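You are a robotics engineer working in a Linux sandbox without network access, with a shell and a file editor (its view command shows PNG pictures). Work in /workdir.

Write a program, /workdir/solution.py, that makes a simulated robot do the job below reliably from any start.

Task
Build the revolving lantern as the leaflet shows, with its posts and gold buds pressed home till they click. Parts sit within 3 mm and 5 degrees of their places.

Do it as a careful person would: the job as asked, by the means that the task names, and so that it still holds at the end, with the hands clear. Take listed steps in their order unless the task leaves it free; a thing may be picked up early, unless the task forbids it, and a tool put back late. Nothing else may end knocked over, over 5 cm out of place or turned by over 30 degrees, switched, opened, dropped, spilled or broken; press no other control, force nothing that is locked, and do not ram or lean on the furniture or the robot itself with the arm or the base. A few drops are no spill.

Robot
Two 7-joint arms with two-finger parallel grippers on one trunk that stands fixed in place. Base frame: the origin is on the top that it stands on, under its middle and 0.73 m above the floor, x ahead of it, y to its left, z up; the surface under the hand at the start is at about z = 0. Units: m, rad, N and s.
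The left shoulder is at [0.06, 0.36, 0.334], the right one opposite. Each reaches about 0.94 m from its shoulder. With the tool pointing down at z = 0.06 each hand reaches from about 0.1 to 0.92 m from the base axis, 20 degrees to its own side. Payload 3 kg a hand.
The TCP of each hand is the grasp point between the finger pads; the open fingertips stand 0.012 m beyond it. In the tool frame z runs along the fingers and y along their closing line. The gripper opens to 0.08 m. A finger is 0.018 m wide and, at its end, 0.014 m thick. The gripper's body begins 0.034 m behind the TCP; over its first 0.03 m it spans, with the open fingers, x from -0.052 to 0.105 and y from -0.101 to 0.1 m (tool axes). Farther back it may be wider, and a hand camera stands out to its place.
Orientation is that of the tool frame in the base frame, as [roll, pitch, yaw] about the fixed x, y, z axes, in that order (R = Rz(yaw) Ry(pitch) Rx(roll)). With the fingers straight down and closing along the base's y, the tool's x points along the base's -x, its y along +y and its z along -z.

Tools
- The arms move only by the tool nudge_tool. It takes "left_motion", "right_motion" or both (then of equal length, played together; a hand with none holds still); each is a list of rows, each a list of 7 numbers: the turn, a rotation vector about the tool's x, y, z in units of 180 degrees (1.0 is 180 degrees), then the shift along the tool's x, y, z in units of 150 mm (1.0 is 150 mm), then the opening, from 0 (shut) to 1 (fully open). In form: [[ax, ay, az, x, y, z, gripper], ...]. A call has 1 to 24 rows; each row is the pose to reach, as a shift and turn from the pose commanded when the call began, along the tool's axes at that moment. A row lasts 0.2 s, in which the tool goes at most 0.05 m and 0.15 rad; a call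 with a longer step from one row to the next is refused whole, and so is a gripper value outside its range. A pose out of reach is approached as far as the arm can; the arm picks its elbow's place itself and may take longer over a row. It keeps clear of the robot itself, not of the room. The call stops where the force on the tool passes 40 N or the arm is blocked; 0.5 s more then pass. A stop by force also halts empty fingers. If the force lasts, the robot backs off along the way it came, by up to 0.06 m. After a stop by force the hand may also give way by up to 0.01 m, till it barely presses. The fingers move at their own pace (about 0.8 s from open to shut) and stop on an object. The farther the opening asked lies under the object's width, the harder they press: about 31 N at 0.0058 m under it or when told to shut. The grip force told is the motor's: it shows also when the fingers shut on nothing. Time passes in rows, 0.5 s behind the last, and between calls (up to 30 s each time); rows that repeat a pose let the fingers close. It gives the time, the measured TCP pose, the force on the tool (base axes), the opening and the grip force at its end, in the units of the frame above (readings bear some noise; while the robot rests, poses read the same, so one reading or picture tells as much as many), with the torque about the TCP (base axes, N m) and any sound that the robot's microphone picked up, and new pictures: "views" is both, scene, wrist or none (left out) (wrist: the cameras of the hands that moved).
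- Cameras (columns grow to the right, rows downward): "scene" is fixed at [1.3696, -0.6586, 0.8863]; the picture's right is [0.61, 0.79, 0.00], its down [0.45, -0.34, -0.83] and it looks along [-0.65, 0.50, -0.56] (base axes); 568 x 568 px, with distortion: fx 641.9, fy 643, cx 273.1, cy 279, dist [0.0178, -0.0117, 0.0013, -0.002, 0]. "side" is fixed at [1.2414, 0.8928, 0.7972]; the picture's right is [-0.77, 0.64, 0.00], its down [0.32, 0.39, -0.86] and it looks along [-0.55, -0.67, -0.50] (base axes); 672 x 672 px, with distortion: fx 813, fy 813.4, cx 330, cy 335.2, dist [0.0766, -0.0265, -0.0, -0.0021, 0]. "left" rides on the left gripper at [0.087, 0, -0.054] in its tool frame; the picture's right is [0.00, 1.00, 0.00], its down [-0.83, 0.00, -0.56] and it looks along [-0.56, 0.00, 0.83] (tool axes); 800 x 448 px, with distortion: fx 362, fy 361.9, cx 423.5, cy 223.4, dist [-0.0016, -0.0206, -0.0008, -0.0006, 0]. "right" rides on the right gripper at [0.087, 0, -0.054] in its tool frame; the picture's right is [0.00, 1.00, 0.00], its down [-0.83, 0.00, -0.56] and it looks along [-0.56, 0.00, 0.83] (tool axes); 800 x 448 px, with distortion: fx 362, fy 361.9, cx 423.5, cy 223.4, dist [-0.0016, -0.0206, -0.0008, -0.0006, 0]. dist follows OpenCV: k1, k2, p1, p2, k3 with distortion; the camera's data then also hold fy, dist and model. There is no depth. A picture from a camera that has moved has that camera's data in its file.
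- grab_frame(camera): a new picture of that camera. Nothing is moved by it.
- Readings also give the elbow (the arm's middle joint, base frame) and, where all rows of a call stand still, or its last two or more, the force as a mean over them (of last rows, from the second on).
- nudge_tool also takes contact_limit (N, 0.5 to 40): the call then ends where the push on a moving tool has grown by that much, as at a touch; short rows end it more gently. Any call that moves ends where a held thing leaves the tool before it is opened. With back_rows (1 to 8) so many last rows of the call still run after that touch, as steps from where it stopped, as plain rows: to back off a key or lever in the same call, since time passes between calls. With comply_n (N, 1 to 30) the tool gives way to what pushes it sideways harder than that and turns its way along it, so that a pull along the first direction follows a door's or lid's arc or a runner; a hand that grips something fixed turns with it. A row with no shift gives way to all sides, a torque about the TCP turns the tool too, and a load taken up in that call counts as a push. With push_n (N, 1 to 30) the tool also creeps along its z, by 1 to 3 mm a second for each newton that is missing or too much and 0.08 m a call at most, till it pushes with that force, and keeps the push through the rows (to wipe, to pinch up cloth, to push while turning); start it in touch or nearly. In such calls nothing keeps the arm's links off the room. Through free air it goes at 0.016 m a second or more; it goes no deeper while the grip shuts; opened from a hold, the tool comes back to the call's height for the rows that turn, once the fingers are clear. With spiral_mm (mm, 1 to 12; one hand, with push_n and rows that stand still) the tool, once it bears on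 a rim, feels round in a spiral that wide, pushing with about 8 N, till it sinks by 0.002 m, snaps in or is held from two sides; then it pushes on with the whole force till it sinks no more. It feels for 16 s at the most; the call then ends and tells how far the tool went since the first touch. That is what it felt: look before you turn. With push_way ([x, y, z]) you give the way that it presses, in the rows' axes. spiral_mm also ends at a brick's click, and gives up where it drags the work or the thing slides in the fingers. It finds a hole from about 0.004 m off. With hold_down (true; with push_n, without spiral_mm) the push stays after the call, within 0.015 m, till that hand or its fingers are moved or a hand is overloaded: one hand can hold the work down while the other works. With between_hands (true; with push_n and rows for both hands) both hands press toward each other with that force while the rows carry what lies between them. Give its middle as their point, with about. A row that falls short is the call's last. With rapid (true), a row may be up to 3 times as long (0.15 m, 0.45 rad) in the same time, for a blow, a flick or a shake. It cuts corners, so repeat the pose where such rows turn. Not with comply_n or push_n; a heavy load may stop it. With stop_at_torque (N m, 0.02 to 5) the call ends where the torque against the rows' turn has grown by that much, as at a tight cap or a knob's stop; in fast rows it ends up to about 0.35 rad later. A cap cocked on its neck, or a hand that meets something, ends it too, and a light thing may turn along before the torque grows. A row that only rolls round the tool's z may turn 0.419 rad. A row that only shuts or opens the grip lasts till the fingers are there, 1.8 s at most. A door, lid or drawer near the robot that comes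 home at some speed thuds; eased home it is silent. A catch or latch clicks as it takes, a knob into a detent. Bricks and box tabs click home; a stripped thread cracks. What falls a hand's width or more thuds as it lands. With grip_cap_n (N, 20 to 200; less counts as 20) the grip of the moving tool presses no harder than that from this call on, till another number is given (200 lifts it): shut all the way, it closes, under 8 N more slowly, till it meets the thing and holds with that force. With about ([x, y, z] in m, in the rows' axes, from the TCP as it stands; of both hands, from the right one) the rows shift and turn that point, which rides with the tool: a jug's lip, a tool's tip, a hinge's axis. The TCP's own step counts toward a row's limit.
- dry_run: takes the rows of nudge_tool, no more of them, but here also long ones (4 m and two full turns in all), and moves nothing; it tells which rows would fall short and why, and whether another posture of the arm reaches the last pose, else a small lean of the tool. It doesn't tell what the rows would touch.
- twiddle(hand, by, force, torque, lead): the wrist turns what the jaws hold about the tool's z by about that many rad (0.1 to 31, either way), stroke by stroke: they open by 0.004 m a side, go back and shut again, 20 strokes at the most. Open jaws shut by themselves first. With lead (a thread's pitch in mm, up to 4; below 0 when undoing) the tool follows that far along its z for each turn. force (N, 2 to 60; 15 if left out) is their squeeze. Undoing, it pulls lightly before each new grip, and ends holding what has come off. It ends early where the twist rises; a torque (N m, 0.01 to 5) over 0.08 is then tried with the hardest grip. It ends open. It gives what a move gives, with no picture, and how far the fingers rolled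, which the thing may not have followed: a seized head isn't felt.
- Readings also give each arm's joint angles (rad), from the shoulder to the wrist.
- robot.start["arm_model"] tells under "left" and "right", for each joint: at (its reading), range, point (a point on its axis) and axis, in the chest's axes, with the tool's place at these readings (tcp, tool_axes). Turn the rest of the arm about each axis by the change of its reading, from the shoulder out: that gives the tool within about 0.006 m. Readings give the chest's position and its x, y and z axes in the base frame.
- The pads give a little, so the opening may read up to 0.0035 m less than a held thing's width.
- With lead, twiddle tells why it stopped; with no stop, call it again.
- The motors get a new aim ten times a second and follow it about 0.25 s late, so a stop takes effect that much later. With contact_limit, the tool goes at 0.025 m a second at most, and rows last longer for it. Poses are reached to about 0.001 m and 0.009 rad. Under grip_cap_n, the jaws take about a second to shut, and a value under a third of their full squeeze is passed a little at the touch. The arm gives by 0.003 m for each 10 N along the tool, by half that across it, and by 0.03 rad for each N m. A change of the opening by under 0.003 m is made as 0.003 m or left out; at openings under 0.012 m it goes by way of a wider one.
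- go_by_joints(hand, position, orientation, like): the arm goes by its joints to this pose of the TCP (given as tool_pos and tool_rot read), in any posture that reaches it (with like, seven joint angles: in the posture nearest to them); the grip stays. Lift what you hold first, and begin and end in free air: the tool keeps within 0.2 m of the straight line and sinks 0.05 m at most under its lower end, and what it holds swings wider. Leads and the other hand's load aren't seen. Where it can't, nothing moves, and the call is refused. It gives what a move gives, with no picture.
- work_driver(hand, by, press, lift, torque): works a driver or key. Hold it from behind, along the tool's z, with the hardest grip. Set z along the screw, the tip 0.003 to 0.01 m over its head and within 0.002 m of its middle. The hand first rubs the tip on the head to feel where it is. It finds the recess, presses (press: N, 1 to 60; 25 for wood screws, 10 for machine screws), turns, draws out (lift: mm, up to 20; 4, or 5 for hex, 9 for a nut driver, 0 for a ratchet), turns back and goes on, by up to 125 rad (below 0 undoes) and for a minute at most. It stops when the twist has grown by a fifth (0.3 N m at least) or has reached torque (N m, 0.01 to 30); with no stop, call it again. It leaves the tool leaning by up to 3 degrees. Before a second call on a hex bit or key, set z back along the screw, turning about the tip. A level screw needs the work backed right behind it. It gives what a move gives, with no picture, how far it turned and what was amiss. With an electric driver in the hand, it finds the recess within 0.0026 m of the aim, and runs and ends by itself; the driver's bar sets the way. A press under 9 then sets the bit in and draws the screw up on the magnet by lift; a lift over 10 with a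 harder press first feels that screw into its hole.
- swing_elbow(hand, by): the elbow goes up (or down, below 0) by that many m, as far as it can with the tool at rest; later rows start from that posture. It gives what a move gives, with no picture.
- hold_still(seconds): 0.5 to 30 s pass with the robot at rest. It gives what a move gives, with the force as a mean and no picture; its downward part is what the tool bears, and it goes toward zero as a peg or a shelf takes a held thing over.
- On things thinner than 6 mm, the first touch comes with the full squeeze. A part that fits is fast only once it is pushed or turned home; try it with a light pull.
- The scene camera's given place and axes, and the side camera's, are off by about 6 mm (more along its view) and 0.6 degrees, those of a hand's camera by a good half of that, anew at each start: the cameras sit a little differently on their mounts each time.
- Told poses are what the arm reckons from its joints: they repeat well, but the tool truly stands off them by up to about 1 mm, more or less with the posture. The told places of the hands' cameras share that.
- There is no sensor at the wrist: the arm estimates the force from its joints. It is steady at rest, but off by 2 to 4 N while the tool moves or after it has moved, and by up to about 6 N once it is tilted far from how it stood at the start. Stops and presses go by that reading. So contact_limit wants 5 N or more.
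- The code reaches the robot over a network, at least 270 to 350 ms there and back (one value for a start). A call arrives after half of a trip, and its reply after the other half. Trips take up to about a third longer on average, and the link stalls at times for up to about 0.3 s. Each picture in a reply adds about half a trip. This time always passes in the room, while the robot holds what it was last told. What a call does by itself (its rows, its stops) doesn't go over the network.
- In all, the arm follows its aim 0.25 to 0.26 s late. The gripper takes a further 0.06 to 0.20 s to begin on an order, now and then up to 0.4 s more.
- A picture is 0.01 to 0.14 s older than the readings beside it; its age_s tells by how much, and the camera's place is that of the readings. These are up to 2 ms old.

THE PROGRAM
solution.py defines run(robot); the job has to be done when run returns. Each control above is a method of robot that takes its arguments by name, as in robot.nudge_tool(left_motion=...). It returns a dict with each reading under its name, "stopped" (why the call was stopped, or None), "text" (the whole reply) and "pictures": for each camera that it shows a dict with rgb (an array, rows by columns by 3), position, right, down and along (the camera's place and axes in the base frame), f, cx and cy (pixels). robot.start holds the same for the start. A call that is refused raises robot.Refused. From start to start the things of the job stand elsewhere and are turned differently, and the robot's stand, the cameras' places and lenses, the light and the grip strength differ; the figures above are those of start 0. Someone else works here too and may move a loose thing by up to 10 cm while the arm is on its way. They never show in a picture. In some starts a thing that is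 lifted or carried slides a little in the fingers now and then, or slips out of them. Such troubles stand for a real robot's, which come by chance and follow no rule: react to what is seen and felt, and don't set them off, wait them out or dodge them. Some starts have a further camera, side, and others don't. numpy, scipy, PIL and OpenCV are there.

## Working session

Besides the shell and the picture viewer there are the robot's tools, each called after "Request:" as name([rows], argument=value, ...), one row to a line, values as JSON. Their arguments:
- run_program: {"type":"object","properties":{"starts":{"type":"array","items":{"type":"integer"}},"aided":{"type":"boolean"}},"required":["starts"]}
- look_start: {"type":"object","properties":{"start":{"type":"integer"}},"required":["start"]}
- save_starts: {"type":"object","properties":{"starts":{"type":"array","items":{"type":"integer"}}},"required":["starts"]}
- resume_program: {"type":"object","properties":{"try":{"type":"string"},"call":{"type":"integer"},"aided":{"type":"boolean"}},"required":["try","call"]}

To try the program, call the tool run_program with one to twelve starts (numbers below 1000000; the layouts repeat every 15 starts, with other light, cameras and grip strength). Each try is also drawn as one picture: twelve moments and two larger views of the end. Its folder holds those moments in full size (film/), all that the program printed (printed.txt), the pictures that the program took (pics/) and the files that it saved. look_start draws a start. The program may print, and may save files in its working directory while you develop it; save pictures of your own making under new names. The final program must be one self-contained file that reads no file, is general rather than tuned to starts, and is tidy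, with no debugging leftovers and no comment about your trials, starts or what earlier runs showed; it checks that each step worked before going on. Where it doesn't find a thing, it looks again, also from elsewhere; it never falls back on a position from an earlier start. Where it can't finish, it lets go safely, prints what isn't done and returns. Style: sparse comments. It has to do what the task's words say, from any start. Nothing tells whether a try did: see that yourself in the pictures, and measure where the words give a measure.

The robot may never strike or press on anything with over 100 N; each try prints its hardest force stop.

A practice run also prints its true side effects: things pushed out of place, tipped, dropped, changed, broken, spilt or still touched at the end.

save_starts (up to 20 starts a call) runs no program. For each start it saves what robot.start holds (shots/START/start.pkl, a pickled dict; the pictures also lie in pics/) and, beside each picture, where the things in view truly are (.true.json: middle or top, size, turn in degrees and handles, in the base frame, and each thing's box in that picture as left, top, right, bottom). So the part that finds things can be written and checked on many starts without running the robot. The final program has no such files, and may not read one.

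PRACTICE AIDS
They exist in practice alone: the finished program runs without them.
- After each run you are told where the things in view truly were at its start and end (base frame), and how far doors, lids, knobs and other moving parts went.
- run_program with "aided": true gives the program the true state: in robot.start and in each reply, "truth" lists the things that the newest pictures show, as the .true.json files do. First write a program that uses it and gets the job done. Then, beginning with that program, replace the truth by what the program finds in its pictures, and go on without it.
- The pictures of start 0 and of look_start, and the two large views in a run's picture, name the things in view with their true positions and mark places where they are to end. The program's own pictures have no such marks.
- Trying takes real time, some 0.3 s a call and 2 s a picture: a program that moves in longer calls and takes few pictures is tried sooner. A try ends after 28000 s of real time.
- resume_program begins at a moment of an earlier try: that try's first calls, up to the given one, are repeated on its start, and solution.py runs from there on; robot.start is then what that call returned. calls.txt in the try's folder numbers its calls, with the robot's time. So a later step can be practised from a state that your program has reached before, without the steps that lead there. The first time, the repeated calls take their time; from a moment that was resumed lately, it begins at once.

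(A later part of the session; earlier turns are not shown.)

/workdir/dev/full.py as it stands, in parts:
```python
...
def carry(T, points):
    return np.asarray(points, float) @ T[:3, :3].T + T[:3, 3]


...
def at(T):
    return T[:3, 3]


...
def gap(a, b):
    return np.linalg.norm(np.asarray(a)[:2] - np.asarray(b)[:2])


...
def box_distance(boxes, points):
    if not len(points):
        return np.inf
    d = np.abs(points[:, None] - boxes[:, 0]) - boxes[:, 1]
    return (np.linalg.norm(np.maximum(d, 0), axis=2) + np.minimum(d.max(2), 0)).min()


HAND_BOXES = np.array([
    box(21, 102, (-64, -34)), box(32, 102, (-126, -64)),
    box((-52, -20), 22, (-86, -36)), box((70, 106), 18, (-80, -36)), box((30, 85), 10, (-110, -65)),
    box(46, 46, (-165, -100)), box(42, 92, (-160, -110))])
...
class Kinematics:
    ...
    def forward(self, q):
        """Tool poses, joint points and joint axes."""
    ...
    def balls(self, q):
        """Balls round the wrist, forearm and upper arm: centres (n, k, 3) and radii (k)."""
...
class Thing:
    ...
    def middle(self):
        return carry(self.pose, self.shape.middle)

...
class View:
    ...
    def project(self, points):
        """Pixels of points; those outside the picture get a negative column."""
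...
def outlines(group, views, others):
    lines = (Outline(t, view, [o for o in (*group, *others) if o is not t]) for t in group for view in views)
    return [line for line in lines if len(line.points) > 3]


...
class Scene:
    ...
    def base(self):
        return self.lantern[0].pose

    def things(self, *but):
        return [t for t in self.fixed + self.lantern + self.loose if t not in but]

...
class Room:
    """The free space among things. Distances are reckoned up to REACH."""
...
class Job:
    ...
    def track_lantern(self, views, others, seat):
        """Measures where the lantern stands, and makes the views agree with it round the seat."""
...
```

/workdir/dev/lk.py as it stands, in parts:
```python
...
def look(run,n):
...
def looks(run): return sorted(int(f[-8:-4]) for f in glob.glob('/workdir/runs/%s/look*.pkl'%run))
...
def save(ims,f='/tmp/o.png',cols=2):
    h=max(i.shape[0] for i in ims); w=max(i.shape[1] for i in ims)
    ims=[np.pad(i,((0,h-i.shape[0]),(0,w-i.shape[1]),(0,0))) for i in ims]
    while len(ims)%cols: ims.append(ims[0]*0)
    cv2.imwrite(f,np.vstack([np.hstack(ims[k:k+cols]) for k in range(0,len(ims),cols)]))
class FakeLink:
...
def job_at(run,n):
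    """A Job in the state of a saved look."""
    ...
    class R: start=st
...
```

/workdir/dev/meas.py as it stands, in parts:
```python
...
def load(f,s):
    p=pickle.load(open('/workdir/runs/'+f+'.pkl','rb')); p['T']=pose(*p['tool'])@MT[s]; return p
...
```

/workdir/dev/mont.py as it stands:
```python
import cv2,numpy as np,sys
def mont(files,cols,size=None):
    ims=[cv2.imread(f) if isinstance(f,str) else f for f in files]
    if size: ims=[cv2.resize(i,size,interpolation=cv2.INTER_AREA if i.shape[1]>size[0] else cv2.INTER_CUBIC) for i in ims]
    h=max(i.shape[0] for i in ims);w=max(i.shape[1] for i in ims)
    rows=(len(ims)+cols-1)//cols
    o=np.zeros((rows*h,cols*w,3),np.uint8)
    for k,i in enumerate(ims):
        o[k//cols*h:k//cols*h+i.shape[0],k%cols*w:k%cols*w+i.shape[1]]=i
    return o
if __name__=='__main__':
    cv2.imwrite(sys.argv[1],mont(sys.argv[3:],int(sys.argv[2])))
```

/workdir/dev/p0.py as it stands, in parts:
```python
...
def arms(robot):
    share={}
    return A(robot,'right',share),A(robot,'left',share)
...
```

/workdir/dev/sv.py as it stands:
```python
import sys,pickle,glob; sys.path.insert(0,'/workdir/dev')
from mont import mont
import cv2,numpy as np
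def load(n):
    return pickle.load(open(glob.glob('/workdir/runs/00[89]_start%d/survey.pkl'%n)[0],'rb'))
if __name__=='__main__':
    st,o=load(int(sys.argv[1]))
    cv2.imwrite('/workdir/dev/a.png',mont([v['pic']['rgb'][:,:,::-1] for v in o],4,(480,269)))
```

```bash
cd /workdir && sed -n '296,340p' runs/018_start1020/log.txt | grep -v track_lantern | cut -c1-175 | head -24; echo; sed -n '222,233p' runs/018_start1029/log.txt | cut -c1-175; echo;  sed -n '318,346p' runs/018_start1027/log.txt | grep -v track_lantern| cut -c1-175
```

```text
 493 1030.6 122.1       nudge_tool left lim 10 pos [542.4  24.9 226.2] F [-2.6 -3.4 -2.7] open 0.0202  []
 494 1032.9 122.1       nudge_tool left lim 7 pos [542.5  24.5 217.4] F [-2.2 -3.1 -2.6] open 0.0202 stopped in row 7 (left hand): the force on the tool changed by as much as 
 496 1035.3 123.4   track_load -> slip [ 1.3  0.1 -3.4] [ 0.   0.5 -0. ] open 20.2 ERR [ 0.1  4.  -0.7] tilt 0.1/1.0 foot [ 67.8  68.7 180.4]
 497 1038.4 123.4       nudge_tool left lim 10 pos [542.1  24.2 227.2] F [-1.5 -2.6 -1.8] open 0.0202  []
 498 1039.4 124.6   track_load -> slip [ 1.3 -0.  -3.4] [0.  0.5 0. ] open 20.2 ERR [ 0.1  3.8 -0.6] tilt 0.5/1.0 foot [ 67.8  68.4 171.7]
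 500 1043.4 124.6       nudge_tool left lim 10 pos [542.6  21.9 226.9] F [-2.6 -4.1 -2.9] open 0.0202  []
 501 1045.6 124.6       nudge_tool left lim 7 pos [543.1  22.1 217.2] F [-2.8 -4.3 -1.6] open 0.0202 stopped in row 7 (left hand): the force on the tool changed by as much as 
 503 1048.1 125.8   track_load -> slip [ 1.   0.  -3.2] [ 0.   0.5 -0. ] open 20.2 ERR [-0.1  3.6 -0.7] tilt 0.5/0.0 foot [ 68.6  66.  180.8]
 504 1051.0 125.8       nudge_tool left lim 10 pos [542.4  24.4 226.6] F [-1.9 -4.5 -2.6] open 0.0202  []
 505 1052.1 127.1   track_load -> slip [ 1.1 -0.1 -3.3] [ 0.   0.5 -0. ] open 20.2 ERR [ 0.2  4.6 -0.7] tilt 0.0/1.0 foot [ 68.   68.3 171.4]
 507 1056.1 127.1       nudge_tool left lim 10 pos [540.   26.4 226.3] F [-2.5 -3.8 -3. ] open 0.0202  []
 508 1058.4 127.1       nudge_tool left lim 7 pos [540.1  25.9 217.2] F [-2.5 -1.6 -2.8] open 0.0202 stopped in row 8 (left hand): the force on the tool changed by as much as 
 510 1060.9 128.5   track_load -> slip [ 1.2 -0.  -3.3] [ 0.   0.5 -0. ] open 20.2 ERR [-0.2  4.2 -0.2] tilt 0.5/1.0 foot [ 65.6  69.7 181. ]
 511 1064.0 128.5       nudge_tool left lim 10 pos [542.3  23.8 226.6] F [-1.2 -2.9 -3.4] open 0.0202  []
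 512 1065.0 129.7   track_load -> slip [ 1.2 -0.1 -3.4] [ 0.   0.6 -0. ] open 20.2 ERR [ 0.1  4.4 -0.8] tilt 0.1/1.0 foot [ 68.   68.2 171.2]
 514 1068.9 129.7       nudge_tool left lim 10 pos [543.7  25.5 225.9] F [-1.4 -0.7 -3.9] open 0.0202  []
 515 1071.2 129.7       nudge_tool left lim 7 pos [544.1  25.3 217.4] F [-3.9 -3.7 -3.2] open 0.0202 stopped in row 7 (left hand): the force on the tool changed by as much as 
 517 1073.7 130.9   track_load -> slip [ 1.5  0.  -3.6] [ 0.   0.6 -0. ] open 20.2 ERR [ 0.   4.1 -0.9] tilt 0.1/1.0 foot [ 69.8  69.7 180.2]
 518 1076.6 130.9       nudge_tool left lim 10 pos [542.5  23.5 226.5] F [-2.3 -2.4 -3.3] open 0.0202  []
 519 1077.7 132.2   track_load -> slip [ 1.4  0.  -3.5] [ 0.   0.6 -0. ] open 20.2 ERR [ 0.5  4.4 -0.9] tilt 0.4/1.0 foot [ 68.1  68.2 171.2]
 521 1081.6 132.2       nudge_tool left lim 10 pos [544.1  21.8 227.1] F [-3.3 -3.4 -3.5] open 0.0202  []
 522 1083.9 132.2       nudge_tool left lim 7 pos [544.2  21.8 217.4] F [-3.6 -3.1 -2.1] open 0.0202 stopped in row 7 (left hand): the force on the tool changed by as much as 
 524 1086.4 133.4   track_load -> slip [ 1.4  0.1 -3.5] [-0.   0.6  0. ] open 20.2 ERR [ 0.1  4.4 -0.5] tilt 0.4/1.0 foot [ 69.8  65.8 180.8]
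 525 1089.3 133.4       nudge_tool left lim 10 pos [542.   24.2 227.1] F [-2.4 -3.8 -1.6] open 0.0202  []

 403  878.6  86.9   insert -> share 0.26 moved [-0.9 -3.   2.1] 0.1deg
 403  878.6  87.7 insert bud left cost 6.9 pick([550.2 284.1  28.9] y-45 l15) place([542.7  31.3 206. ] y-90 l75)
 408  889.9  87.9   track_part -> share 0.77 moved [ 1.5 -1.7  0.1] 15.1deg ERR [-0.3  0.4  0.1] tilt 90.0/90.0
 410  893.5  88.0   track_part -> share 0.69 moved [-0.2  0.4  0.2] 2.0deg ERR [-0.5  0.8  0.1] tilt 90.0/90.0
 412  897.7  88.0       nudge_tool left lim 8 pos [553.3 282.5  31.5] F [ 0.4 -1.9 -2. ] open 0.0343  []
 413  899.7  88.0   ! insert the fingers met something at the bud
 413  899.7  88.0 free_hands 
 413  899.7  88.8 insert bud left cost 8.9 pick([620.4 315.7  28.9] y-18 l15) place([542.7  31.3 206. ] y-90 l75)
 416  906.0  88.9   track_part -> share 0.53 moved [ 0.1  0.5 -0.2] 2.2deg ERR [0.6 0.2 0.1] tilt 90.0/90.0
 418  909.6  89.0   track_part -> share 0.57 moved [ 0.2 -0.2 -0.5] 2.0deg ERR [0.8 0.  0.1] tilt 90.0/90.0
 420  913.9  89.0       nudge_tool left lim 8 pos [626.9 318.8  40.5] F [-1.3 -2.1 -1. ] open 0.0343 stopped in row 8 (left hand): the arm was blocked (forearm on something ou
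 421  915.8  89.0   ! insert the fingers met something at the bud

 507 1060.2 117.6       nudge_tool left lim 10 pos [ 402.8 -119.8  224.6] F [2.8 3.2 2.2] open 0.0203  []
 508 1061.3 118.8   track_load -> slip [-0.6  0.2  0.2] [-0.  -0.5 -0. ] open 20.3 ERR [-0.  -0.5 -0.6] tilt 0.2/0.0 foot [-67.2 -67.8 170.1]
 510 1065.3 118.8       nudge_tool left lim 10 pos [ 401.9 -119.8  225.6] F [3.  3.  1.2] open 0.0203  []
 511 1066.4 120.1   track_load -> slip [-0.5  0.2  0.2] [-0.  -0.5 -0. ] open 20.3 ERR [ 0.1 -0.4 -0.6] tilt 0.1/0.0 foot [-68.1 -67.9 171.1]
 513 1071.1 120.1       nudge_tool left lim 10 pos [ 401.9 -120.9  226.3] F [2.9 2.1 0.4] open 0.0203  []
 514 1074.0 120.1       nudge_tool left lim 7 pos [ 402.4 -120.5  207.7] F [1.6 4.  1.3] open 0.0203  []
 516 1076.7 121.3   track_load -> slip [-0.6  0.2  0.2] [-0.  -0.5 -0. ] open 20.3 ERR [-0.1 -0.6 -0.2] tilt 0.5/1.0 foot [-68.  -69.  181.6]
 517 1079.8 121.3       nudge_tool left lim 10 pos [ 396.6 -112.1  225. ] F [2.9 2.3 0.3] open 0.0203  []
 518 1081.0 122.5   track_load -> slip [-0.6  0.2  0.2] [-0.  -0.5  0. ] open 20.3 ERR [-0.5 -0.8 -0.4] tilt 0.2/0.0 foot [-73.9 -60.2 170.6]
 520 1085.2 122.5       nudge_tool left lim 10 pos [ 402.9 -120.1  225.8] F [2.4 2.3 2.4] open 0.0203  []
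 521 1086.3 123.8   track_load -> slip [-0.6  0.1  0.2] [-0.  -0.5 -0. ] open 20.3 ERR [ 0.  -0.7 -0.7] tilt 0.1/0.0 foot [-67.1 -68.2 171.1]
 523 1090.4 123.8       nudge_tool left lim 10 pos [ 401.8 -119.7  225.6] F [3.3 1.7 1.9] open 0.0203  []
 524 1091.5 125.0   track_load -> slip [-0.5  0.2  0.2] [-0.  -0.5 -0. ] open 20.3 ERR [-0.2 -0.5 -0.6] tilt 0.1/0.0 foot [-68.5 -67.9 171.2]
 526 1095.5 125.0       nudge_tool left lim 10 pos [ 400.2 -118.5  225.5] F [2.9 2.3 2.1] open 0.0203  []
 527 1098.1 125.0       nudge_tool left lim 7 pos [ 400.3 -119.4  207.8] F [ 4.6 -2.3  2.7] open 0.0203  []
 529 1100.8 126.2   track_load -> slip [-0.7  0.2  0.2] [-0.  -0.4 -0. ] open 20.3 ERR [-0.6 -0.6  0.1] tilt 0.1/0.0 foot [-67.4 -67.4 180.7]
 530 1103.7 126.2       nudge_tool left lim 10 pos [ 404.9 -118.7  225.3] F [2.2 3.3 1.8] open 0.0203  []
 531 1104.8 127.3   track_load -> slip [-0.6  0.2  0.2] [-0.  -0.4 -0. ] open 20.3 ERR [-0.1 -0.3 -0.7] tilt 0.1/0.0 foot [-63.1 -67.3 171. ]
 533 1109.0 127.3       nudge_tool left lim 10 pos [ 399.9 -119.5  225.4] F [2.  2.2 0.9] open 0.0203  []
 534 1110.0 128.4   track_load -> slip [-0.6  0.2  0.2] [-0.  -0.5 -0. ] open 20.3 ERR [-0.1 -0.2 -0.8] tilt 0.3/1.0 foot [-67.8 -68.1 170.9]
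```

```bash
cd /workdir && grep -n "insert bud\|shift bud" runs/018_start1027/log.txt | cut -c1-150 | tail -4; sed -n '266,300p' runs/018_start1027/log.txt | grep -v track_lantern| cut -c1-215; sed -n '368,380p' runs/018_start1027/log.txt | cut -c1-230; sed -n '455,470p' runs/018_start1027/calls.txt | cut -c1-200
```

```text
200: 353  748.2  76.2 insert bud left cost 5.8 pick([601.6 146.3  26.6] y2 l0) place([543.4  23.5 204.3] y75 l90)
213: 379  799.8  83.3 shift bud left cost 7.1 pick([590.2 232.9  29.1] y-135 l0) place([474.   24.5 203.2] y90 l90)
220: 401  849.5  85.4 insert bud right cost 5.4 pick([474.3  17.7 205. ] y90 l0) place([ 542.5 -115.3  206. ] y90 l0)
237: 426  901.1  91.2 insert bud left cost 7.6 pick([688.9 212.9  16.9] y22 l15) place([ 403.5 -119.7  205.8] y-120 l75)
 461  971.5 100.5   track_load -> slip [-0.2  0.2 -0. ] [-0.  -0.2 -0. ] open 20.3 ERR [-1.1 -0.9 -0.1] tilt 0.2/0.0 foot [-68.3 -68.5 258.2]
 462  973.8 100.5       nudge_tool left lim 10 pos [ 403.4 -119.8  312.1] F [2.7 1.9 1.9] open 0.0203  []
 463  974.8 101.5   track_load -> slip [-0.2  0.2  0. ] [-0.  -0.2 -0. ] open 20.3 ERR [-0.9 -1.  -0.1] tilt 0.2/0.0 foot [-68.3 -68.5 258.2]
 464  977.1 101.5       nudge_tool left lim 10 pos [ 403.4 -119.8  312.1] F [2.6 1.7 1.7] open 0.0203  []
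 465  978.1 102.4   track_load -> slip [-0.2  0.2  0. ] [-0.  -0.3 -0. ] open 20.3 ERR [-0.9 -1.  -0.1] tilt 0.2/0.0 foot [-68.3 -68.5 258.1]
 466  980.4 102.4       nudge_tool left lim 10 pos [ 403.4 -119.7  312.1] F [2.5 1.8 1.6] open 0.0203  []
 467  981.7 102.4       nudge_tool left lim 7 pos [ 403.4 -119.8  312.1] F [2.7 1.6 1.7] open 0.0203  []
 469  984.6 103.4   track_load -> slip [-0.2  0.1  0.1] [-0.  -0.3 -0. ] open 20.3 ERR [-0.2 -0.4  0.5] tilt 0.2/0.0 foot [-67.7 -67.6 285.7]
 470  988.3 103.4       nudge_tool left lim 10 pos [ 404.3 -119.6  306.6] F [1.5 2.9 1. ] open 0.0203  []
 471  989.3 104.4   track_load -> slip [-0.3  0.2  0.1] [-0.  -0.3 -0. ] open 20.3 ERR [-0.9 -1.  -0.5] tilt 0.2/0.0 foot [-67.2 -68.3 252.6]
 472  991.7 104.4       nudge_tool left lim 10 pos [ 404.3 -119.6  306.7] F [1.3 3.  1.1] open 0.0203  []
 473  992.7 105.5   track_load -> slip [-0.3  0.2  0.1] [-0.  -0.3 -0. ] open 20.3 ERR [-0.9 -1.  -0.6] tilt 0.3/0.0 foot [-67.2 -68.3 252.4]
 474  995.1 105.5       nudge_tool left lim 10 pos [ 404.3 -119.6  306.7] F [1.3 3.1 1.3] open 0.0203  []
 475  996.1 106.6   track_load -> slip [-0.3  0.2  0.1] [-0.  -0.4 -0. ] open 20.3 ERR [-0.9 -1.1 -0.7] tilt 0.3/0.0 foot [-67.2 -68.2 252.2]
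 476  998.6 106.6       nudge_tool left lim 10 pos [ 404.3 -119.6  306.7] F [1.2 3.1 1.2] open 0.0203  []
 477  999.7 107.7   track_load -> slip [-0.3  0.2  0.1] [-0.  -0.4 -0. ] open 20.3 ERR [-0.9 -1.  -0.7] tilt 0.4/0.0 foot [-67.2 -68.2 252.3]
 478 1002.2 107.7       nudge_tool left lim 10 pos [ 404.3 -119.6  306.7] F [1.1 3.1 1.2] open 0.0203  []
 480 1004.7 107.7       nudge_tool left lim 10 pos [ 405.7 -119.3  306.3] F [2.1 2.4 1.7] open 0.0203  []
 481 1007.0 107.7       nudge_tool left lim 7 pos [ 405.9 -119.4  297.8] F [1.3 1.3 0.9] open 0.0203  []
 483 1009.6 108.7   track_load -> slip [-0.4  0.1  0.2] [-0.  -0.4 -0. ] open 20.3 ERR [-0.  -0.5  0.2] tilt 0.4/0.0 foot [-65.4 -67.7 271.4]
 484 1016.6 108.7       nudge_tool left lim 10 pos [ 408.  -113.9  225.2] F [3.2 2.  2.2] open 0.0203  []
 485 1017.6 109.9   track_load -> slip [-0.5  0.1  0.1] [-0.  -0.4 -0. ] open 20.3 ERR [ 0.1 -1.1  0.1] tilt 0.3/0.0 foot [-63.5 -62.  170.8]
 487 1021.9 109.9       nudge_tool left lim 10 pos [ 403.2 -119.9  225.8] F [2.4 2.1 1.9] open 0.0203  []
 488 1023.0 111.1   track_load -> slip [-0.5  0.2  0.2] [-0.  -0.4 -0. ] open 20.3 ERR [-0.5 -0.6 -0.5] tilt 0.3/0.0 foot [-68.1 -67.4 171.1]
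 557 1152.4 136.6   track_lantern -> share 0.38 moved [-0.  -0.  -0.1] 0.1deg ERR [-0.  -0.6  9.5] tilt 0.2/0.0 yaw -0.88
 557 1152.4 136.7   track_load -> slip [-0.6  0.2  0.3] [-0.  -0.6 -0. ] open 20.3 ERR [-0.4 -0.6 -0.8] tilt 0.4/0.0 foot [-68.  -67.5 170.7]
 559 1156.4 136.7       nudge_tool left lim 10 pos [ 398.2 -121.2  225.8] F [3.5 1.8 0.8] open 0.0203  []
 560 1159.3 136.7       nudge_tool left lim 7 pos [ 399.8 -120.7  207.9] F [4.8 4.1 2.9] open 0.0203  []
 561 1160.9 136.7   ! insert the bud does not go in
 561 1160.9 136.7 free_hands 
 561 1160.9 136.8    REFUSED nudge_tool was refused: row 1 steps farther than a row can; nothing moved
 561 1160.9 136.8   ! cross nudge_tool was refused: row 1 steps farther than a row can; nothing moved
 562 1163.5 136.8       nudge_tool left lim 6 pos [ 398.7 -121.2  214.7] F [2.5 1.5 1. ] open 0.0203 stopped in row 6 (left hand): the force on the tool changed by as much as was asked; the commanded pose now lies on the row's lin
 564 1167.7 136.8 search ['bud']
 565 1169.3 136.8 park left
 579 1201.3 138.7 park right
 598 1244.5 141.9   search -> [0]
455 960.8 s nudge_tool
456 962.4 s nudge_tool
457 963.5 s nudge_tool
458 966.9 s nudge_tool
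459 968.0 s nudge_tool
460 970.4 s nudge_tool
461 971.5 s nudge_tool
462 973.8 s nudge_tool
463 974.8 s nudge_tool
464 977.1 s nudge_tool
465 978.1 s nudge_tool
466 980.4 s nudge_tool
467 981.7 s nudge_tool
468 983.5 s nudge_tool
469 984.6 s nudge_tool
470 988.3 s nudge_tool
```

```bash
cd /workdir && sed -n '237,258p' runs/018_start1027/log.txt | grep -v track_lantern| cut -c1-200; cd dev; python3 -c "
from lk import *
np.set_printoptions(precision=2,suppress=True)
for n in looks('018_start1027'):
    if 430<n<490: print(n,pickle.load(open('/workdir/runs/018_start1027/look%04d.pkl'%n,'rb'))['joints']['left'])
st=pickle.load(open('/workdir/shots/0/start.pkl','rb')); print(st['arm_model']['left']['range'])
" | awk 'NR<6 || NR%4==0 || /\[\[/'
```

```text
 426  901.1  91.2 insert bud left cost 7.6 pick([688.9 212.9  16.9] y22 l15) place([ 403.5 -119.7  205.8] y-120 l75)
 430  910.8  91.3   track_part -> share 0.39 moved [-1.2  0.9 -0.2] 5.5deg ERR [-0.2 -1.1  0.1] tilt 90.0/90.0
 432  914.3  91.4   track_part -> share 0.37 moved [ 0.1  0.1 -0.3] 3.7deg ERR [-0.1 -1.1  0.1] tilt 90.0/90.0
 434  918.7  91.4       nudge_tool left lim 8 pos [688.3 213.5  17.3] F [0.8 1.7 0. ] open 0.0343  []
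 437  923.6  91.5   track_load -> slip [0. 0. 0.] [0. 0. 0.] open 20.3 ERR [-0.6 -0.6  0.2] tilt 89.9/90.0 foot [227.1 266.3  31.4]
 440  932.2  91.7    REFUSED go_by_joints was refused: it found no way there; nothing moved
 441  933.8  91.8    REFUSED go_by_joints was refused: it found no way there; nothing moved
 445  942.4  93.2   track_load -> slip [-0.1  0.2 -0.1] [-0. -0. -0.] open 20.3 ERR [-0.1 -0.4  0. ] tilt 0.2/0.0 foot [-67.3 -67.2 262.7]
 446  945.0  93.2       nudge_tool left lim 10 pos [ 403.7 -119.6  315.8] F [2.6 2.2 2.2] open 0.0203  []
 447  946.0  94.3   track_load -> slip [-0.1  0.2 -0.1] [-0.  -0.1 -0. ] open 20.3 ERR [-0.4 -1.1 -0.1] tilt 0.2/0.0 foot [-67.6 -68.  261.7]
 448  948.4  94.3       nudge_tool left lim 10 pos [ 403.7 -119.6  315.9] F [2.8 2.2 2.1] open 0.0203  []
 449  949.4  95.5   track_load -> slip [-0.1  0.2 -0.1] [-0.  -0.1 -0. ] open 20.3 ERR [-0.4 -1.2 -0.2] tilt 0.2/0.0 foot [-67.6 -68.1 261.7]
 450  951.9  95.5       nudge_tool left lim 10 pos [ 403.7 -119.6  315.9] F [2.6 2.2 2.3] open 0.0203  []
 451  953.0  96.6   track_load -> slip [-0.1  0.2 -0.1] [-0.  -0.1 -0. ] open 20.3 ERR [-0.4 -1.1 -0.2] tilt 0.1/0.0 foot [-67.7 -68.1 261.8]
 452  955.5  96.6       nudge_tool left lim 10 pos [ 403.7 -119.6  315.9] F [2.5 2.2 2.1] open 0.0203  []
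 453  956.5  97.5   track_load -> slip [-0.2  0.2 -0.1] [-0.  -0.1 -0. ] open 20.3 ERR [-0.3 -1.1 -0.2] tilt 0.2/0.0 foot [-67.6 -68.1 261.8]
 454  958.8  97.5       nudge_tool left lim 10 pos [ 403.7 -119.6  315.9] F [2.7 2.1 2. ] open 0.0203  []
432 [ 0.46  0.6  -0.21  2.03 -0.19  0.34  0.93]
437 [ 0.45  0.62 -0.21  1.98 -0.17  0.37  0.92]
445 [ 0.71  0.85  0.85  1.35 -1.35  2.37 -0.69]
447 [ 0.71  0.85  0.85  1.35 -1.35  2.37 -0.69]
449 [ 0.71  0.85  0.85  1.35 -1.35  2.37 -0.69]
457 [ 0.63  0.9   1.02  1.33 -1.48  2.47 -0.71]
465 [ 0.64  0.93  1.    1.34 -1.46  2.45 -0.67]
475 [ 0.63  0.94  1.    1.35 -1.46  2.44 -0.66]
488 [ 0.62  1.08  1.01  1.35 -1.49  2.41 -0.54]
[[-2.86234, 2.86234], [-1.72788, 1.72788], [-2.86234, 2.86234], [0.10472, 3.03687], [-2.86234, 2.86234], [-0.57596, 3.12414], [-3.64774, 2.07694]]
```

```bash
cd /workdir && sed -n '232p' runs/018_start1029/log.txt | cut -c100-400; cd dev; cat > t25.py <<'E'
from lk import *
np.set_printoptions(precision=2,suppress=True,linewidth=150)
for n in looks('018_start1029'):
    if 395<n<435:
        j=job_at('018_start1029',n); a=j.arms[0]; R=Room(j.scene,j.scene.things())
        ce,ra=a.model.balls(a.joints); d=cKDTree(R.points).query(ce[0])[0]-ra
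        print(n,a.joints,np.round(at(a.tool)*1e3),'clear %.0f ball %d'%(d.min()*1e3,d.argmin()),np.round(ce[0,d.argmin()]*1e3))
def selfgap(m,q):
    T,pts,ax=m.forward(q); w,e=pts[0,5],pts[0,3]
    line=np.array([w+s*(e-w) for s in np.linspace(.25,1,16)])
    return box_distance(HAND_BOXES[:5],carry(inv(T[0]),line))
j=job_at('018_start1027',445); print('blocked',[round(selfgap(j.arms[0].model,pickle.load(open('/workdir/runs/018_start1027/look%04d.pkl'%n,'rb'))['joints']['left'])*1e3) for n in (445,457,475,488,508)])
out=[]
for r in sorted(glob.glob('/workdir/runs/01[78]_*')):
    r=r.split('/')[-1]
    for n in looks(r):
        d=pickle.load(open('/workdir/runs/%s/look%04d.pkl'%(r,n),'rb'))
        for a in j.arms: out.append((round(selfgap(a.model,d['joints'][a.side])*1e3),r,a.side,tuple(np.round(d['joints'][a.side],1).tolist())))
seen=set()
for o in sorted(set(out)):
    if o[1:3] not in seen and len(seen)<14: seen.add(o[1:3]); print(o)
E
python3 t25.py
```

```text
3 stopped in row 8 (left hand): the arm was blocked (forearm on something outside); the commanded pose is now the measured one []
396 [-0.1   0.45  0.04  2.1   1.29  1.73  0.57] [544. 176. 236.] clear 116 ball 0 [590. 345. 236.]
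398 [-0.1   0.48  0.04  2.09  1.28  1.73  0.55] [544. 176. 225.] clear 113 ball 0 [590. 345. 224.]
408 [ 0.07  0.27 -0.03  2.41  0.6   0.33 -1.3 ] [581. 350. 115.] clear 94 ball 2 [504. 280. 328.]
410 [ 0.2   0.28  0.04  2.54  0.74  0.09 -1.02] [538. 290.  87.] clear 28 ball 2 [450. 209. 292.]
416 [ 0.2   0.35 -0.21  2.31  0.6   0.28 -0.88] [620. 390. 116.] clear 94 ball 2 [533. 298. 316.]
418 [ 0.27  0.4  -0.13  2.35  0.64  0.17 -0.82] [606. 321.  88.] clear 32 ball 2 [510. 233. 286.]
428 [-0.62  0.38  0.59  2.54 -0.76  0.09 -2.99] [538. 289.  87.] clear 77 ball 2 [378. 309. 262.]
433 [-0.62  0.41  0.62  2.49 -0.76  0.13 -2.99] [551. 282.  89.] clear 70 ball 2 [392. 303. 264.]
blocked [74, 66, 73, 87, 93]
(54, '017_start1007', 'left', (1.3, 1.1, -0.1, 0.9, -0.9, 2.4, -0.8))
(56, '017_start1005', 'left', (1.2, 1.1, -0.0, 0.9, -1.0, 2.4, -0.8))
(56, '017_start1009', 'left', (1.3, 1.1, -0.1, 0.9, -0.9, 2.4, -0.8))
(66, '018_start1027', 'left', (0.6, 0.9, 1.0, 1.3, -1.5, 2.5, -0.7))
(67, '017_start1011', 'left', (0.9, 1.0, -0.0, 1.1, -1.0, 2.3, -0.8))
(68, '017_start1008', 'right', (0.0, 1.2, -0.0, 1.0, -0.3, 2.3, -0.3))
(69, '017_start1008', 'left', (1.0, 1.1, -0.1, 0.9, -0.8, 2.2, -0.8))
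(69, '017_start1009', 'right', (0.3, 1.3, 0.0, 0.8, 0.8, 2.3, 0.7))
(70, '017_start1006', 'left', (1.0, 1.0, -0.0, 0.9, -0.8, 2.2, -0.8))
(70, '017_start1015', 'left', (0.9, 1.0, -0.0, 0.9, -0.8, 2.2, -0.8))
(71, '017_start1010', 'left', (1.0, 1.0, -0.1, 0.9, -0.8, 2.2, -0.8))
(80, '017_start1019', 'left', (1.2, 0.9, -0.0, 1.1, -0.8, 2.2, -0.7))
(87, '017_start1014', 'left', (0.9, 0.9, -0.0, 1.2, -0.8, 2.1, -0.7))
(87, '018_start1026', 'left', (0.9, 0.9, -0.1, 1.2, -0.8, 2.1, -0.7))
```

```bash
cd /workdir && grep -n "insert bud\|shift bud" runs/018_start1020/log.txt | cut -c1-150 | tail -9; sed -n '272,290p' runs/018_start1020/log.txt | grep -v track_lantern| cut -c1-180; cat dev/src/d_sight.py | sed -n 60,230p
```

```text
221: 391  830.1  92.6 insert bud left cost 6.0 pick([508.1 152.5  26.6] y164 l0) place([542.5  26.2 204.3] y75 l90)
228: 412  874.9  96.1 insert bud left cost 7.4 pick([349.9 115.2  28.9] y-180 l15) place([541.6  28.6 205.8] y-90 l75)
336: 538 1116.7 135.5 insert bud left cost 7.8 pick([446.3 135.4  28.9] y-37 l15) place([547.2  25.1 206.2] y30 l75)
342: 548 1137.2 136.5 insert bud left cost 7.9 pick([609.5 175.6  29.1] y-45 l0) place([546.4  26.5 204.6] y-135 l90)
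355: 572 1183.7 140.7 shift bud left cost 7.4 pick([350.2 115.5  28.9] y-179 l15) place([473.8  26.2 205. ] y-90 l75)
365: 594 1229.5 142.4 insert bud right cost 5.3 pick([473.4  20.1 205. ] y90 l0) place([ 542.7 -113.2  206.2] y90 l0)
379: 617 1275.9 146.4 shift bud left cost 7.4 pick([446.  136.2  28.9] y-36 l15) place([473.6  26.9 204.7] y90 l75)
385: 626 1293.7 147.4 shift bud left cost 7.7 pick([445.9 135.9  28.9] y143 l15) place([473.6  26.9 204.7] y-90 l75)
396: 647 1338.1 148.7 insert bud right cost 5.0 pick([473.1  21.1 205. ] y90 l0) place([ 406.4 -113.3  206.3] y90 l0)
 468  987.0 113.1   track_load -> slip [ 1.2 -0.  -3.3] [ 0.   0.3 -0. ] open 20.2 ERR [-0.   3.7 -0.6] tilt 0.2/1.0 foot [ 68.8  67.5 180.4]
 469  989.9 113.1       nudge_tool left lim 10 pos [543.1  23.6 227.3] F [-2.5 -2.8 -1.2] open 0.0202  []
 470  990.9 114.4   track_load -> slip [ 1.4  0.  -3.4] [ 0.   0.4 -0. ] open 20.2 ERR [ 0.1  4.1 -0.5] tilt 0.2/1.0 foot [ 68.9  67.9 171.4]
 472  994.9 114.4       nudge_tool left lim 10 pos [542.1  23.9 226.5] F [-1.6 -3.  -1.7] open 0.0202  []
 473  996.0 115.7   track_load -> slip [ 1.4 -0.1 -3.4] [ 0.   0.4 -0. ] open 20.2 ERR [-0.1  4.4 -1. ] tilt 0.2/1.0 foot [ 67.7  68.2 171. ]
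 475 1000.1 115.7       nudge_tool left lim 10 pos [541.2  24.  226.8] F [-2.3 -2.5 -2.8] open 0.0202  []
 476 1002.5 115.7       nudge_tool left lim 7 pos [541.8  23.9 217.4] F [-3.  -4.2 -0.4] open 0.0202 stopped in row 8 (left hand): the force on the tool changed by as much as was a
 478 1004.9 117.0   track_load -> slip [ 1.4 -0.1 -3.5] [ 0.   0.4 -0. ] open 20.2 ERR [ 0.3  4.9 -1. ] tilt 0.2/1.0 foot [ 67.   68.5 181.2]
 479 1007.9 117.0       nudge_tool left lim 10 pos [541.5  23.  225.8] F [-2.3 -3.  -2.2] open 0.0202  []
 480 1009.0 118.2   track_load -> slip [ 1.5 -0.  -3.4] [ 0.   0.4 -0. ] open 20.2 ERR [-0.5  4.7 -0.8] tilt 0.1/1.0 foot [ 67.3  67.3 170.4]
 482 1013.0 118.2       nudge_tool left lim 10 pos [542.9  23.9 226.5] F [-3.8 -2.2 -3.1] open 0.0202  []
 483 1014.0 119.5   track_load -> slip [ 1.6  0.  -3.6] [ 0.   0.4 -0. ] open 20.2 ERR [-0.1  4.7 -1.1] tilt 0.1/1.0 foot [ 68.7  68.5 170.8]
 485 1018.0 119.5       nudge_tool left lim 10 pos [541.5  23.6 227.1] F [-2.7 -2.2 -3.4] open 0.0202  []
        return good

    def sample(self, uv):
        """Balanced colours at pixels; the tray is 1 in each channel."""
        rgb = cv2.remap(self.rgb, uv.astype(np.float32), None, cv2.INTER_LINEAR, borderMode=cv2.BORDER_REPLICATE)
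        return rgb / self.camera.tray.astype(np.float32)


def likeness(rgb, colour):
    """How well balanced colours match one of the kit's, from 0 to 1."""
    r, g, b = np.moveaxis(np.log(np.maximum(rgb, 0) + 0.02), -1, 0)
    match = 1.0
    for value, (low, high), soft in zip((r - g, g - b, r), TINTS[colour], (0.08, 0.1, 0.2)):
        match = match * np.clip(np.minimum(value - low, high - value) / soft + 0.5, 0, 1)
    return match


def first_hit(things, eye, rays):
    """Distance, colour, thing number and solid number of what each ray meets first."""
    far, what = np.full(len(rays), np.inf), np.full((3, len(rays)), -1)
    for k, thing in enumerate(things):
        towards = thing.middle - eye
        near = np.flatnonzero(towards @ towards - (rays @ towards).clip(0) ** 2 < thing.shape.radius ** 2)
        if len(near):
            reach, solid = thing.shape.cast(carry(inv(thing.pose), eye), rays[near] @ thing.pose[:3, :3])
            first = reach < far[near]
            near, solid = near[first], solid[first]
            far[near], what[:, near] = reach[first], (thing.shape.colours[solid], np.full(len(near), k), solid)
    return far, *what


class Outline:
    """The colour edges of a thing that a view should show, and where the picture has them."""

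    def __init__(self, thing, view, others):
        shape, eye = thing.shape, at(view.pose)
        self.view = view
        facing = np.einsum('nfi,ni->nf', shape.faces, carry(inv(thing.pose), eye) - shape.points) > 0
        sharp = np.einsum('ni,ni->n', shape.faces[:, 0], shape.faces[:, 1]) < 0.5
        use = np.where(sharp, facing.any(1), facing[:, 0] != facing[:, 1]) & (shape.colours[shape.owner] != PLAIN)
        use[use] = view.shows(carry(thing.pose, shape.points[use]))
        points, runs = carry(thing.pose, shape.points[use]), shape.runs[use] @ thing.pose[:3, :3].T
        sight, far = unit(points - eye), np.linalg.norm(points - eye, axis=1)
        across, pixel = unit(np.cross(sight, runs)), 1 / view.camera.focus[0]
        rays = unit(np.r_[sight - 1.3 * pixel * across, sight + 1.3 * pixel * across])
        hits = first_hit([thing, *others, *view.blockers], eye, rays)
        reach, colour, which, solid = (h.reshape(2, -1) for h in hits)
        own = (which == 0) & (solid == shape.owner[use])
        good = (own[0] != own[1]) & (colour[0] != colour[1]) & (reach.min(0) > far - 0.012)
        self.points, self.runs = points[good], runs[good]
        self.inner, self.outer = np.where(own[0], colour, colour[::-1])[:, good]
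        self.across = (across * np.where(own[0], 1, -1)[:, None])[good]

    def measure(self, move, reach):
        """Finds each edge within reach pixels of where it is expected after the move."""
        uv, ahead, beside = self.view.project(
            carry(move, [self.points, self.points + 0.1 * self.runs, self.points + 1e-4 * self.across]))
        self.length = (np.linalg.norm(ahead - uv, axis=1) * 10).clip(0, 12)
        self.normal = unit((ahead - uv)[:, ::-1] * (1, -1))
        self.normal *= np.sign((self.normal * (beside - uv)).sum(1))[:, None]
        steps = np.arange(-reach - 2, reach + 2.01, 0.5)
        rgb = self.view.sample(uv[:, None] + steps[:, None] * self.normal[:, None])
        change = np.linalg.norm(rgb[:, 2:] - rgb[:, :-2], axis=2)[:, 2:-2]
        before, slope, after = change[:, :-2], change[:, 1:-1], change[:, 2:]
        gate = np.zeros_like(slope)
        for colour in np.unique(self.inner):
            match = likeness(rgb[self.inner == colour], colour)
            gate[self.inner == colour] = match[:, :-8] * (1 - match[:, 8:])
        for colour in {TABLE, RED} & set(self.outer.tolist()):
            rows = (self.outer == colour) & (self.inner != DARK)
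            if rows.any():
                match = likeness(rgb[rows], colour)
                gate[rows] = np.maximum(gate[rows], 0.8 * match[:, 8:] * (1 - match[:, :-8]))
        score = gate * np.minimum(slope / 0.06, 1) * (slope >= before) * (slope > after)
        merit = score * np.sqrt(slope) * np.exp(-0.7 * (steps[4:-4] / reach) ** 2)
        best = np.arange(len(uv)), merit.argmax(1)
        bow = np.minimum(before[best] - 2 * slope[best] + after[best], -1e-6)
        offset = steps[4:-4][best[1]] + np.clip(0.25 * (before[best] - after[best]) / bow, -0.25, 0.25)
        self.found, self.trust = uv + offset[:, None] * self.normal, score[best]

    def errors(self, move, slack):
        """Errors in pixels, their weights, the points, and the errors' change with a shift of each point."""
        points = carry(move, self.points)
        error = ((self.view.project(points) - self.found) * self.normal).sum(1)
        seen = self.view.pose
        local = carry(inv(seen), points)
        pull = self.normal * self.view.camera.focus / local[:, 2:]
        pull = np.c_[pull, -(pull * local[:, :2]).sum(1) / local[:, 2]] @ seen[:3, :3].T
        return error, self.length * self.trust / (1 + (error / slack) ** 2) ** 2, points, pull


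def outlines(group, views, others):
    lines = (Outline(t, view, [o for o in (*group, *others) if o is not t]) for t in group for view in views)
    return [line for line in lines if len(line.points) > 3]


def support(lines, move=np.eye(4)):
    """The share of the expected edges that the pictures have."""
    for line in lines:
        line.measure(move, 2.5)
    return sum(line.errors(move, 2.5)[1].sum() for line in lines) / (sum(line.length.sum() for line in lines) + 20)


def swelling(pull):
    """The errors' change as all outlines swell, by one pixel and by one millimetre."""
    return np.c_[np.ones(len(pull)), np.linalg.norm(pull, axis=1) / 1000]


def fit(group, views, others, spread, pivot=None, reaches=(10, 5, 2.5)):
    """The rigid move that brings things to where the pictures have them, and its support.

    spread: how far they may be off, in mm along and degrees about the pivot's axes."""
    pivot = pose(group[0].middle) if pivot is None else pivot
    stiffness = np.diag(1 / np.r_[np.array(spread) * np.repeat([0.001, DEG], 3), 0.3, 0.2] ** 2)
    state, move = np.zeros(8), np.eye(4)
    for reach in reaches:
        lines, undo = outlines([t.moved(move) for t in group], views, others), inv(move)
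        for line in lines:
            line.measure(np.eye(4), reach)
        for slack in (reach, reach / 2, reach / 2) if lines else ():
            error, weight, points, pull = map(np.concatenate, zip(*(line.errors(move @ undo, slack) for line in lines)))
            lever = np.cross(points - at(move @ pivot), pull)
            J = np.c_[pull @ pivot[:3, :3], lever @ pivot[:3, :3], swelling(pull)]
            error, weight = error + J[:, 6:] @ state[6:], weight / 6
            state -= np.linalg.solve(J.T * weight @ J + stiffness, J.T @ (weight * error) + stiffness @ state)
            move = pivot @ pose(state[:3], rot(state[3:6])) @ inv(pivot)
    return move, support(lines, move @ undo)


def refit(group, views, others, spread, pivot=None):
    """The better of a fit that looks close by and one that looks farther."""
    fits = (fit(group, views, others, spread, pivot, reaches) for reaches in ((8, 4, 2.5), (24, 12, 5, 2.5)))
    return max(fits, key=lambda result: result[1])


def register(view, group, others, pivot):
    """Corrects a view's pose by things whose places are known."""
    move, share = fit(group, [view], others, (1, 1, 1, 0.2, 0.2, 0.2), pivot, (4, 2.5))
    if share > 0.25:
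        view.tool = inv(move) @ view.tool


def balance(camera, views, base):
    """Sets the camera's colour balance by the tray round the base."""
    line = np.linspace(-0.12, 0.12, 25)
    ring = carry(base, [(x, y, TRAY_TOP - BASE_TOP) for x in line for y in line if max(abs(x), abs(y)) > 0.105])
    colours = [view.sample(view.project(ring)[None])[0, view.shows(ring)] for view in views]
    camera.tray = camera.tray * np.median(np.concatenate(colours), 0)


def calibrate(camera, views, place, others):
    """Corrects the camera's mount from several views of the base; gives the base's pose and support."""
    stiffness = np.diag(1 / np.r_[[0.01] * 3, [0.02] * 3, 0.05, 0.05, 0.0005, 0.001, 0.001, 0.1, 0.3, 0.2] ** 2)
    state = np.zeros(14)
    for reach in (24, 16, 8, 4, 2.5, 2.5):
        lines, undo = outlines([Thing(BASE, place)], views, others), inv(place)
        for line in lines:
            line.measure(np.eye(4), reach)
        for slack in (reach, reach / 2, reach / 3) if lines else ():
            A, b = stiffness.copy(), stiffness @ state
            for line in lines:
                error, weight, points, pull = line.errors(place @ undo, slack)
                seen = line.view.pose
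                J = np.c_[-pull @ seen[:3, :3], -np.cross(points - at(seen), pull) @ seen[:3, :3],
                          pull, np.cross(points - at(place), pull), swelling(pull)]
                A, b = A + J.T * weight @ J / 6, b + J.T @ (weight * (error + J[:, 12:] @ state[12:])) / 6
            step = -np.linalg.solve(A, b)
            state += step
            camera.mount = camera.mount @ pose(step[:3], rot(step[3:6]))
            place = pose(at(place) + step[6:9], rot(step[9:12]) @ place[:3, :3])
    return place, support(lines, place @ undo)
```

```bash
cd /workdir && sed -n '228,252p' runs/018_start1020/log.txt | grep -v track_lantern| cut -c1-170 | head -16; cd dev; grep -n "def draw" -A14 off.py; cat > t26.py <<'E'
from lk import *
sc,V,held,tr=look('018_start1020',470)
ims=[]
for v in V:
    uv=v.project(held.middle[None])[0].astype(int); r=90 if v.side=='left' else 45
    im=cv2.resize(v.rgb[max(uv[1]-r,0):uv[1]+r,uv[0]-r:uv[0]+r,::-1],None,fx=450/2/r,fy=450/2/r,interpolation=cv2.INTER_CUBIC)
    o=np.array([uv[0]-r,max(uv[1]-r,0)])
    for L in outlines([held],[v],sc.things()):
        for p in v.project(L.points): cv2.circle(im,tuple(((p-o+.5)*450/2/r).astype(int)),1,(255,0,0),-1)
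    ims.append(im)
save(ims)
E
python3 t26.py
```

```text
 412  874.9  96.1 insert bud left cost 7.4 pick([349.9 115.2  28.9] y-180 l15) place([541.6  28.6 205.8] y-90 l75)
 413  879.6  96.4   ! cross the left arm has no clear way
 417  889.4  96.4   track_part -> share 0.72 moved [-0.4  0.9 -0.1] 1.8deg ERR [-0.4  0.1  0.1] tilt 90.0/90.0
 423  904.2  96.8   track_part -> share 0.76 moved [ 0.1 -0.8 -1.4] 3.7deg ERR [-0.3 -0.7  0.1] tilt 90.0/90.0
 425  908.3  96.8       nudge_tool left lim 8 pos [349.5 115.1  28.2] F [-1.9 -1.5 -0.1] open 0.034  []
 428  913.0  96.9   track_load -> slip [-3.5  0.5  4.5] [-0.1 -0.3 -0. ] open 20.2 ERR [-2.7 -0.3 -4.6] tilt 89.7/90.0 foot [-110.5  161.6   38.4]
 433  923.0  98.3   track_load -> slip [-2.3  0.5  2.2] [-0.  -0.3 -0. ] open 20.2 ERR [ 0.5 -1.9  1.4] tilt 0.3/0.0 foot [ 67.3  65.5 184.7]
 434  926.2  98.3       nudge_tool left lim 10 pos [542.3  30.7 223.9] F [-0.7 -4.5 -1.1] open 0.0202  []
 435  927.2  99.6   track_load -> slip [-2.3  0.1 -0. ] [-0.  -0.3 -0. ] open 20.2 ERR [ 0.5 -0.   2.2] tilt 0.4/1.0 foot [ 68.3  70.7 171.2]
 437  931.2  99.6       nudge_tool left lim 10 pos [542.1  27.9 223.8] F [-3.3 -2.5 -2.3] open 0.0202  []
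 438  932.3 101.0   track_load -> slip [-1.3 -0.  -0.9] [ 0.  -0.2 -0. ] open 20.2 ERR [0.1 1.3 1.3] tilt 0.4/1.0 foot [ 67.8  69.3 170.2]
 440  936.5 101.1       nudge_tool left lim 10 pos [541.6  27.1 224.2] F [-2.8 -3.2 -2.7] open 0.0202  []
 441  937.5 102.4   track_load -> slip [-0.5  0.  -1.4] [ 0.  -0.1 -0. ] open 20.2 ERR [-0.5  2.2  1.1] tilt 0.3/1.0 foot [ 67.5  69.  170.1]
 443  941.5 102.4       nudge_tool left lim 10 pos [542.6  25.6 225.6] F [-1.1 -3.6 -1.6] open 0.0202  []
 444  942.5 103.7   track_load -> slip [ 0.1 -0.  -2.1] [0. 0. 0.] open 20.2 ERR [-0.5  2.5  0.1] tilt 0.2/1.0 foot [ 68.4  68.3 171. ]
 445  946.6 103.7       nudge_tool left lim 7 pos [542.9  25.2 217.5] F [-1.6 -2.3 -3.3] open 0.0202 stopped in row 8 (left hand): the force on the tool changed by as muc
26:def draw(view,things,others=(),zoom=4,pad=12,size=None,reach=2.5,whole=False):
27-    L=outlines(things,[view],others)
28-    uv=np.concatenate([view.project(t.cloud) for t in things]); lo=np.maximum(uv.min(0)-pad,0).astype(int); hi=np.minimum(uv.max(0)+pad,view.camera.size).astype(int)
29-    if whole: lo,hi=np.zeros(2,int),view.camera.size
30-    if (hi-lo).min()<5: return np.zeros((size or 10,size or 10,3),np.uint8)
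31-    if size: zoom=size/max(hi-lo)
32-    im=cv2.resize(np.ascontiguousarray(view.rgb[lo[1]:hi[1],lo[0]:hi[0],::-1]),None,fx=zoom,fy=zoom,interpolation=cv2.INTER_CUBIC)
33-    f=lambda p:tuple(np.round(((p-lo+.5)*zoom-.5)*8).astype(int).tolist())
34-    for l in L:
35-        l.measure(np.eye(4),reach); e,w,P,_=l.errors(np.eye(4),2.5)
36-        for p,a in zip(view.project(P),w/np.maximum(l.length,1e-6)): cv2.circle(im,f(p),9,(0,255,0) if a>.4 else (255,0,0),-1,cv2.LINE_AA,3)
37-    return im
38-
39-def true_things(n,by):
40-    out=[('base',BASE,upright([0.475,by,0.04])),('tray',TRAY,upright([0.475,by,0.012]))]
```

View /tmp/o.png

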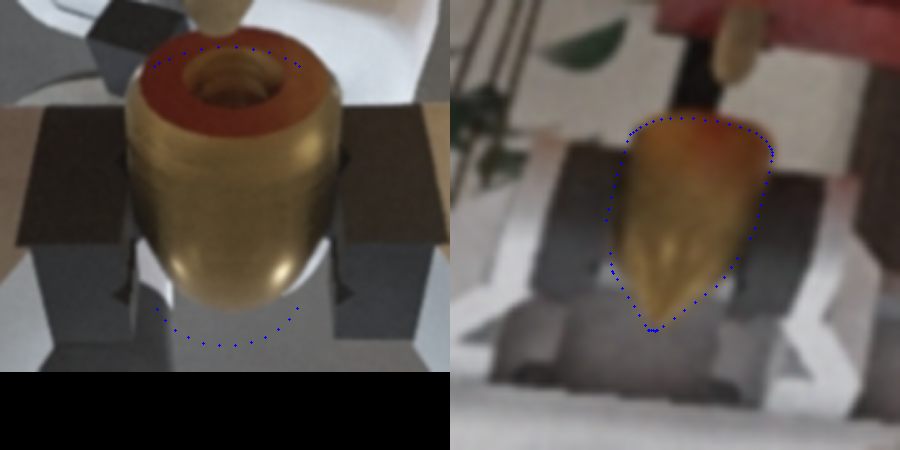

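```bash
cd /workdir/dev; cat > t27.py <<'E'
# cache of in-hand sequences: (run, look, kind, side, grasp, view tools after register, lantern, truth centre)
from lk import *
H={'post':.088,'lamp':.056,'drum':.0525,'screen':.07,'frame':.017,'bud':.015}
def centre(name,P): return carry(P,Z*H[next(k for k in H if k in name)])
def truth_c(tr,name,c):
    key=next(k for k in H if k in name); T=[np.array(t['centre']) for t in tr if key in t['name']]
    return min(T,key=lambda t:np.linalg.norm(t-c)) if T else None
if __name__=='__main__':
  for r in sys.argv[1:]:
    seqs=[]; last=None
    for n in looks(r):
        d=pickle.load(open('/workdir/runs/%s/look%04d.pkl'%(r,n),'rb'))
        if not d['loads']: last=None; continue
        (side,(k,p)),=d['loads'].items()
        if last is None: last=[]; seqs.append((k,side,p,last))
        if len(last)>5: continue
        sc,V,held,tr=look(r,n)
        if len(V)==2:
            j=Job.__new__(Job); j.scene=sc
            seat=min(held.kind.seats,key=lambda s:gap(at(sc.base@s),at(held.pose)))
            try: j.track_lantern(V,[held],seat)
            except Trouble: continue
        last.append((n,[v.tool for v in V],[t.pose for t in sc.lantern]))
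    pickle.dump(seqs,open('/tmp/seq_%s.pkl'%r,'wb'))
E
R=$(ls ../runs | grep "^01[78]_"); echo $R | xargs -n 12 -P2 python3 t27.py; ls /tmp/seq_* | wc -l
```

```text
24
```

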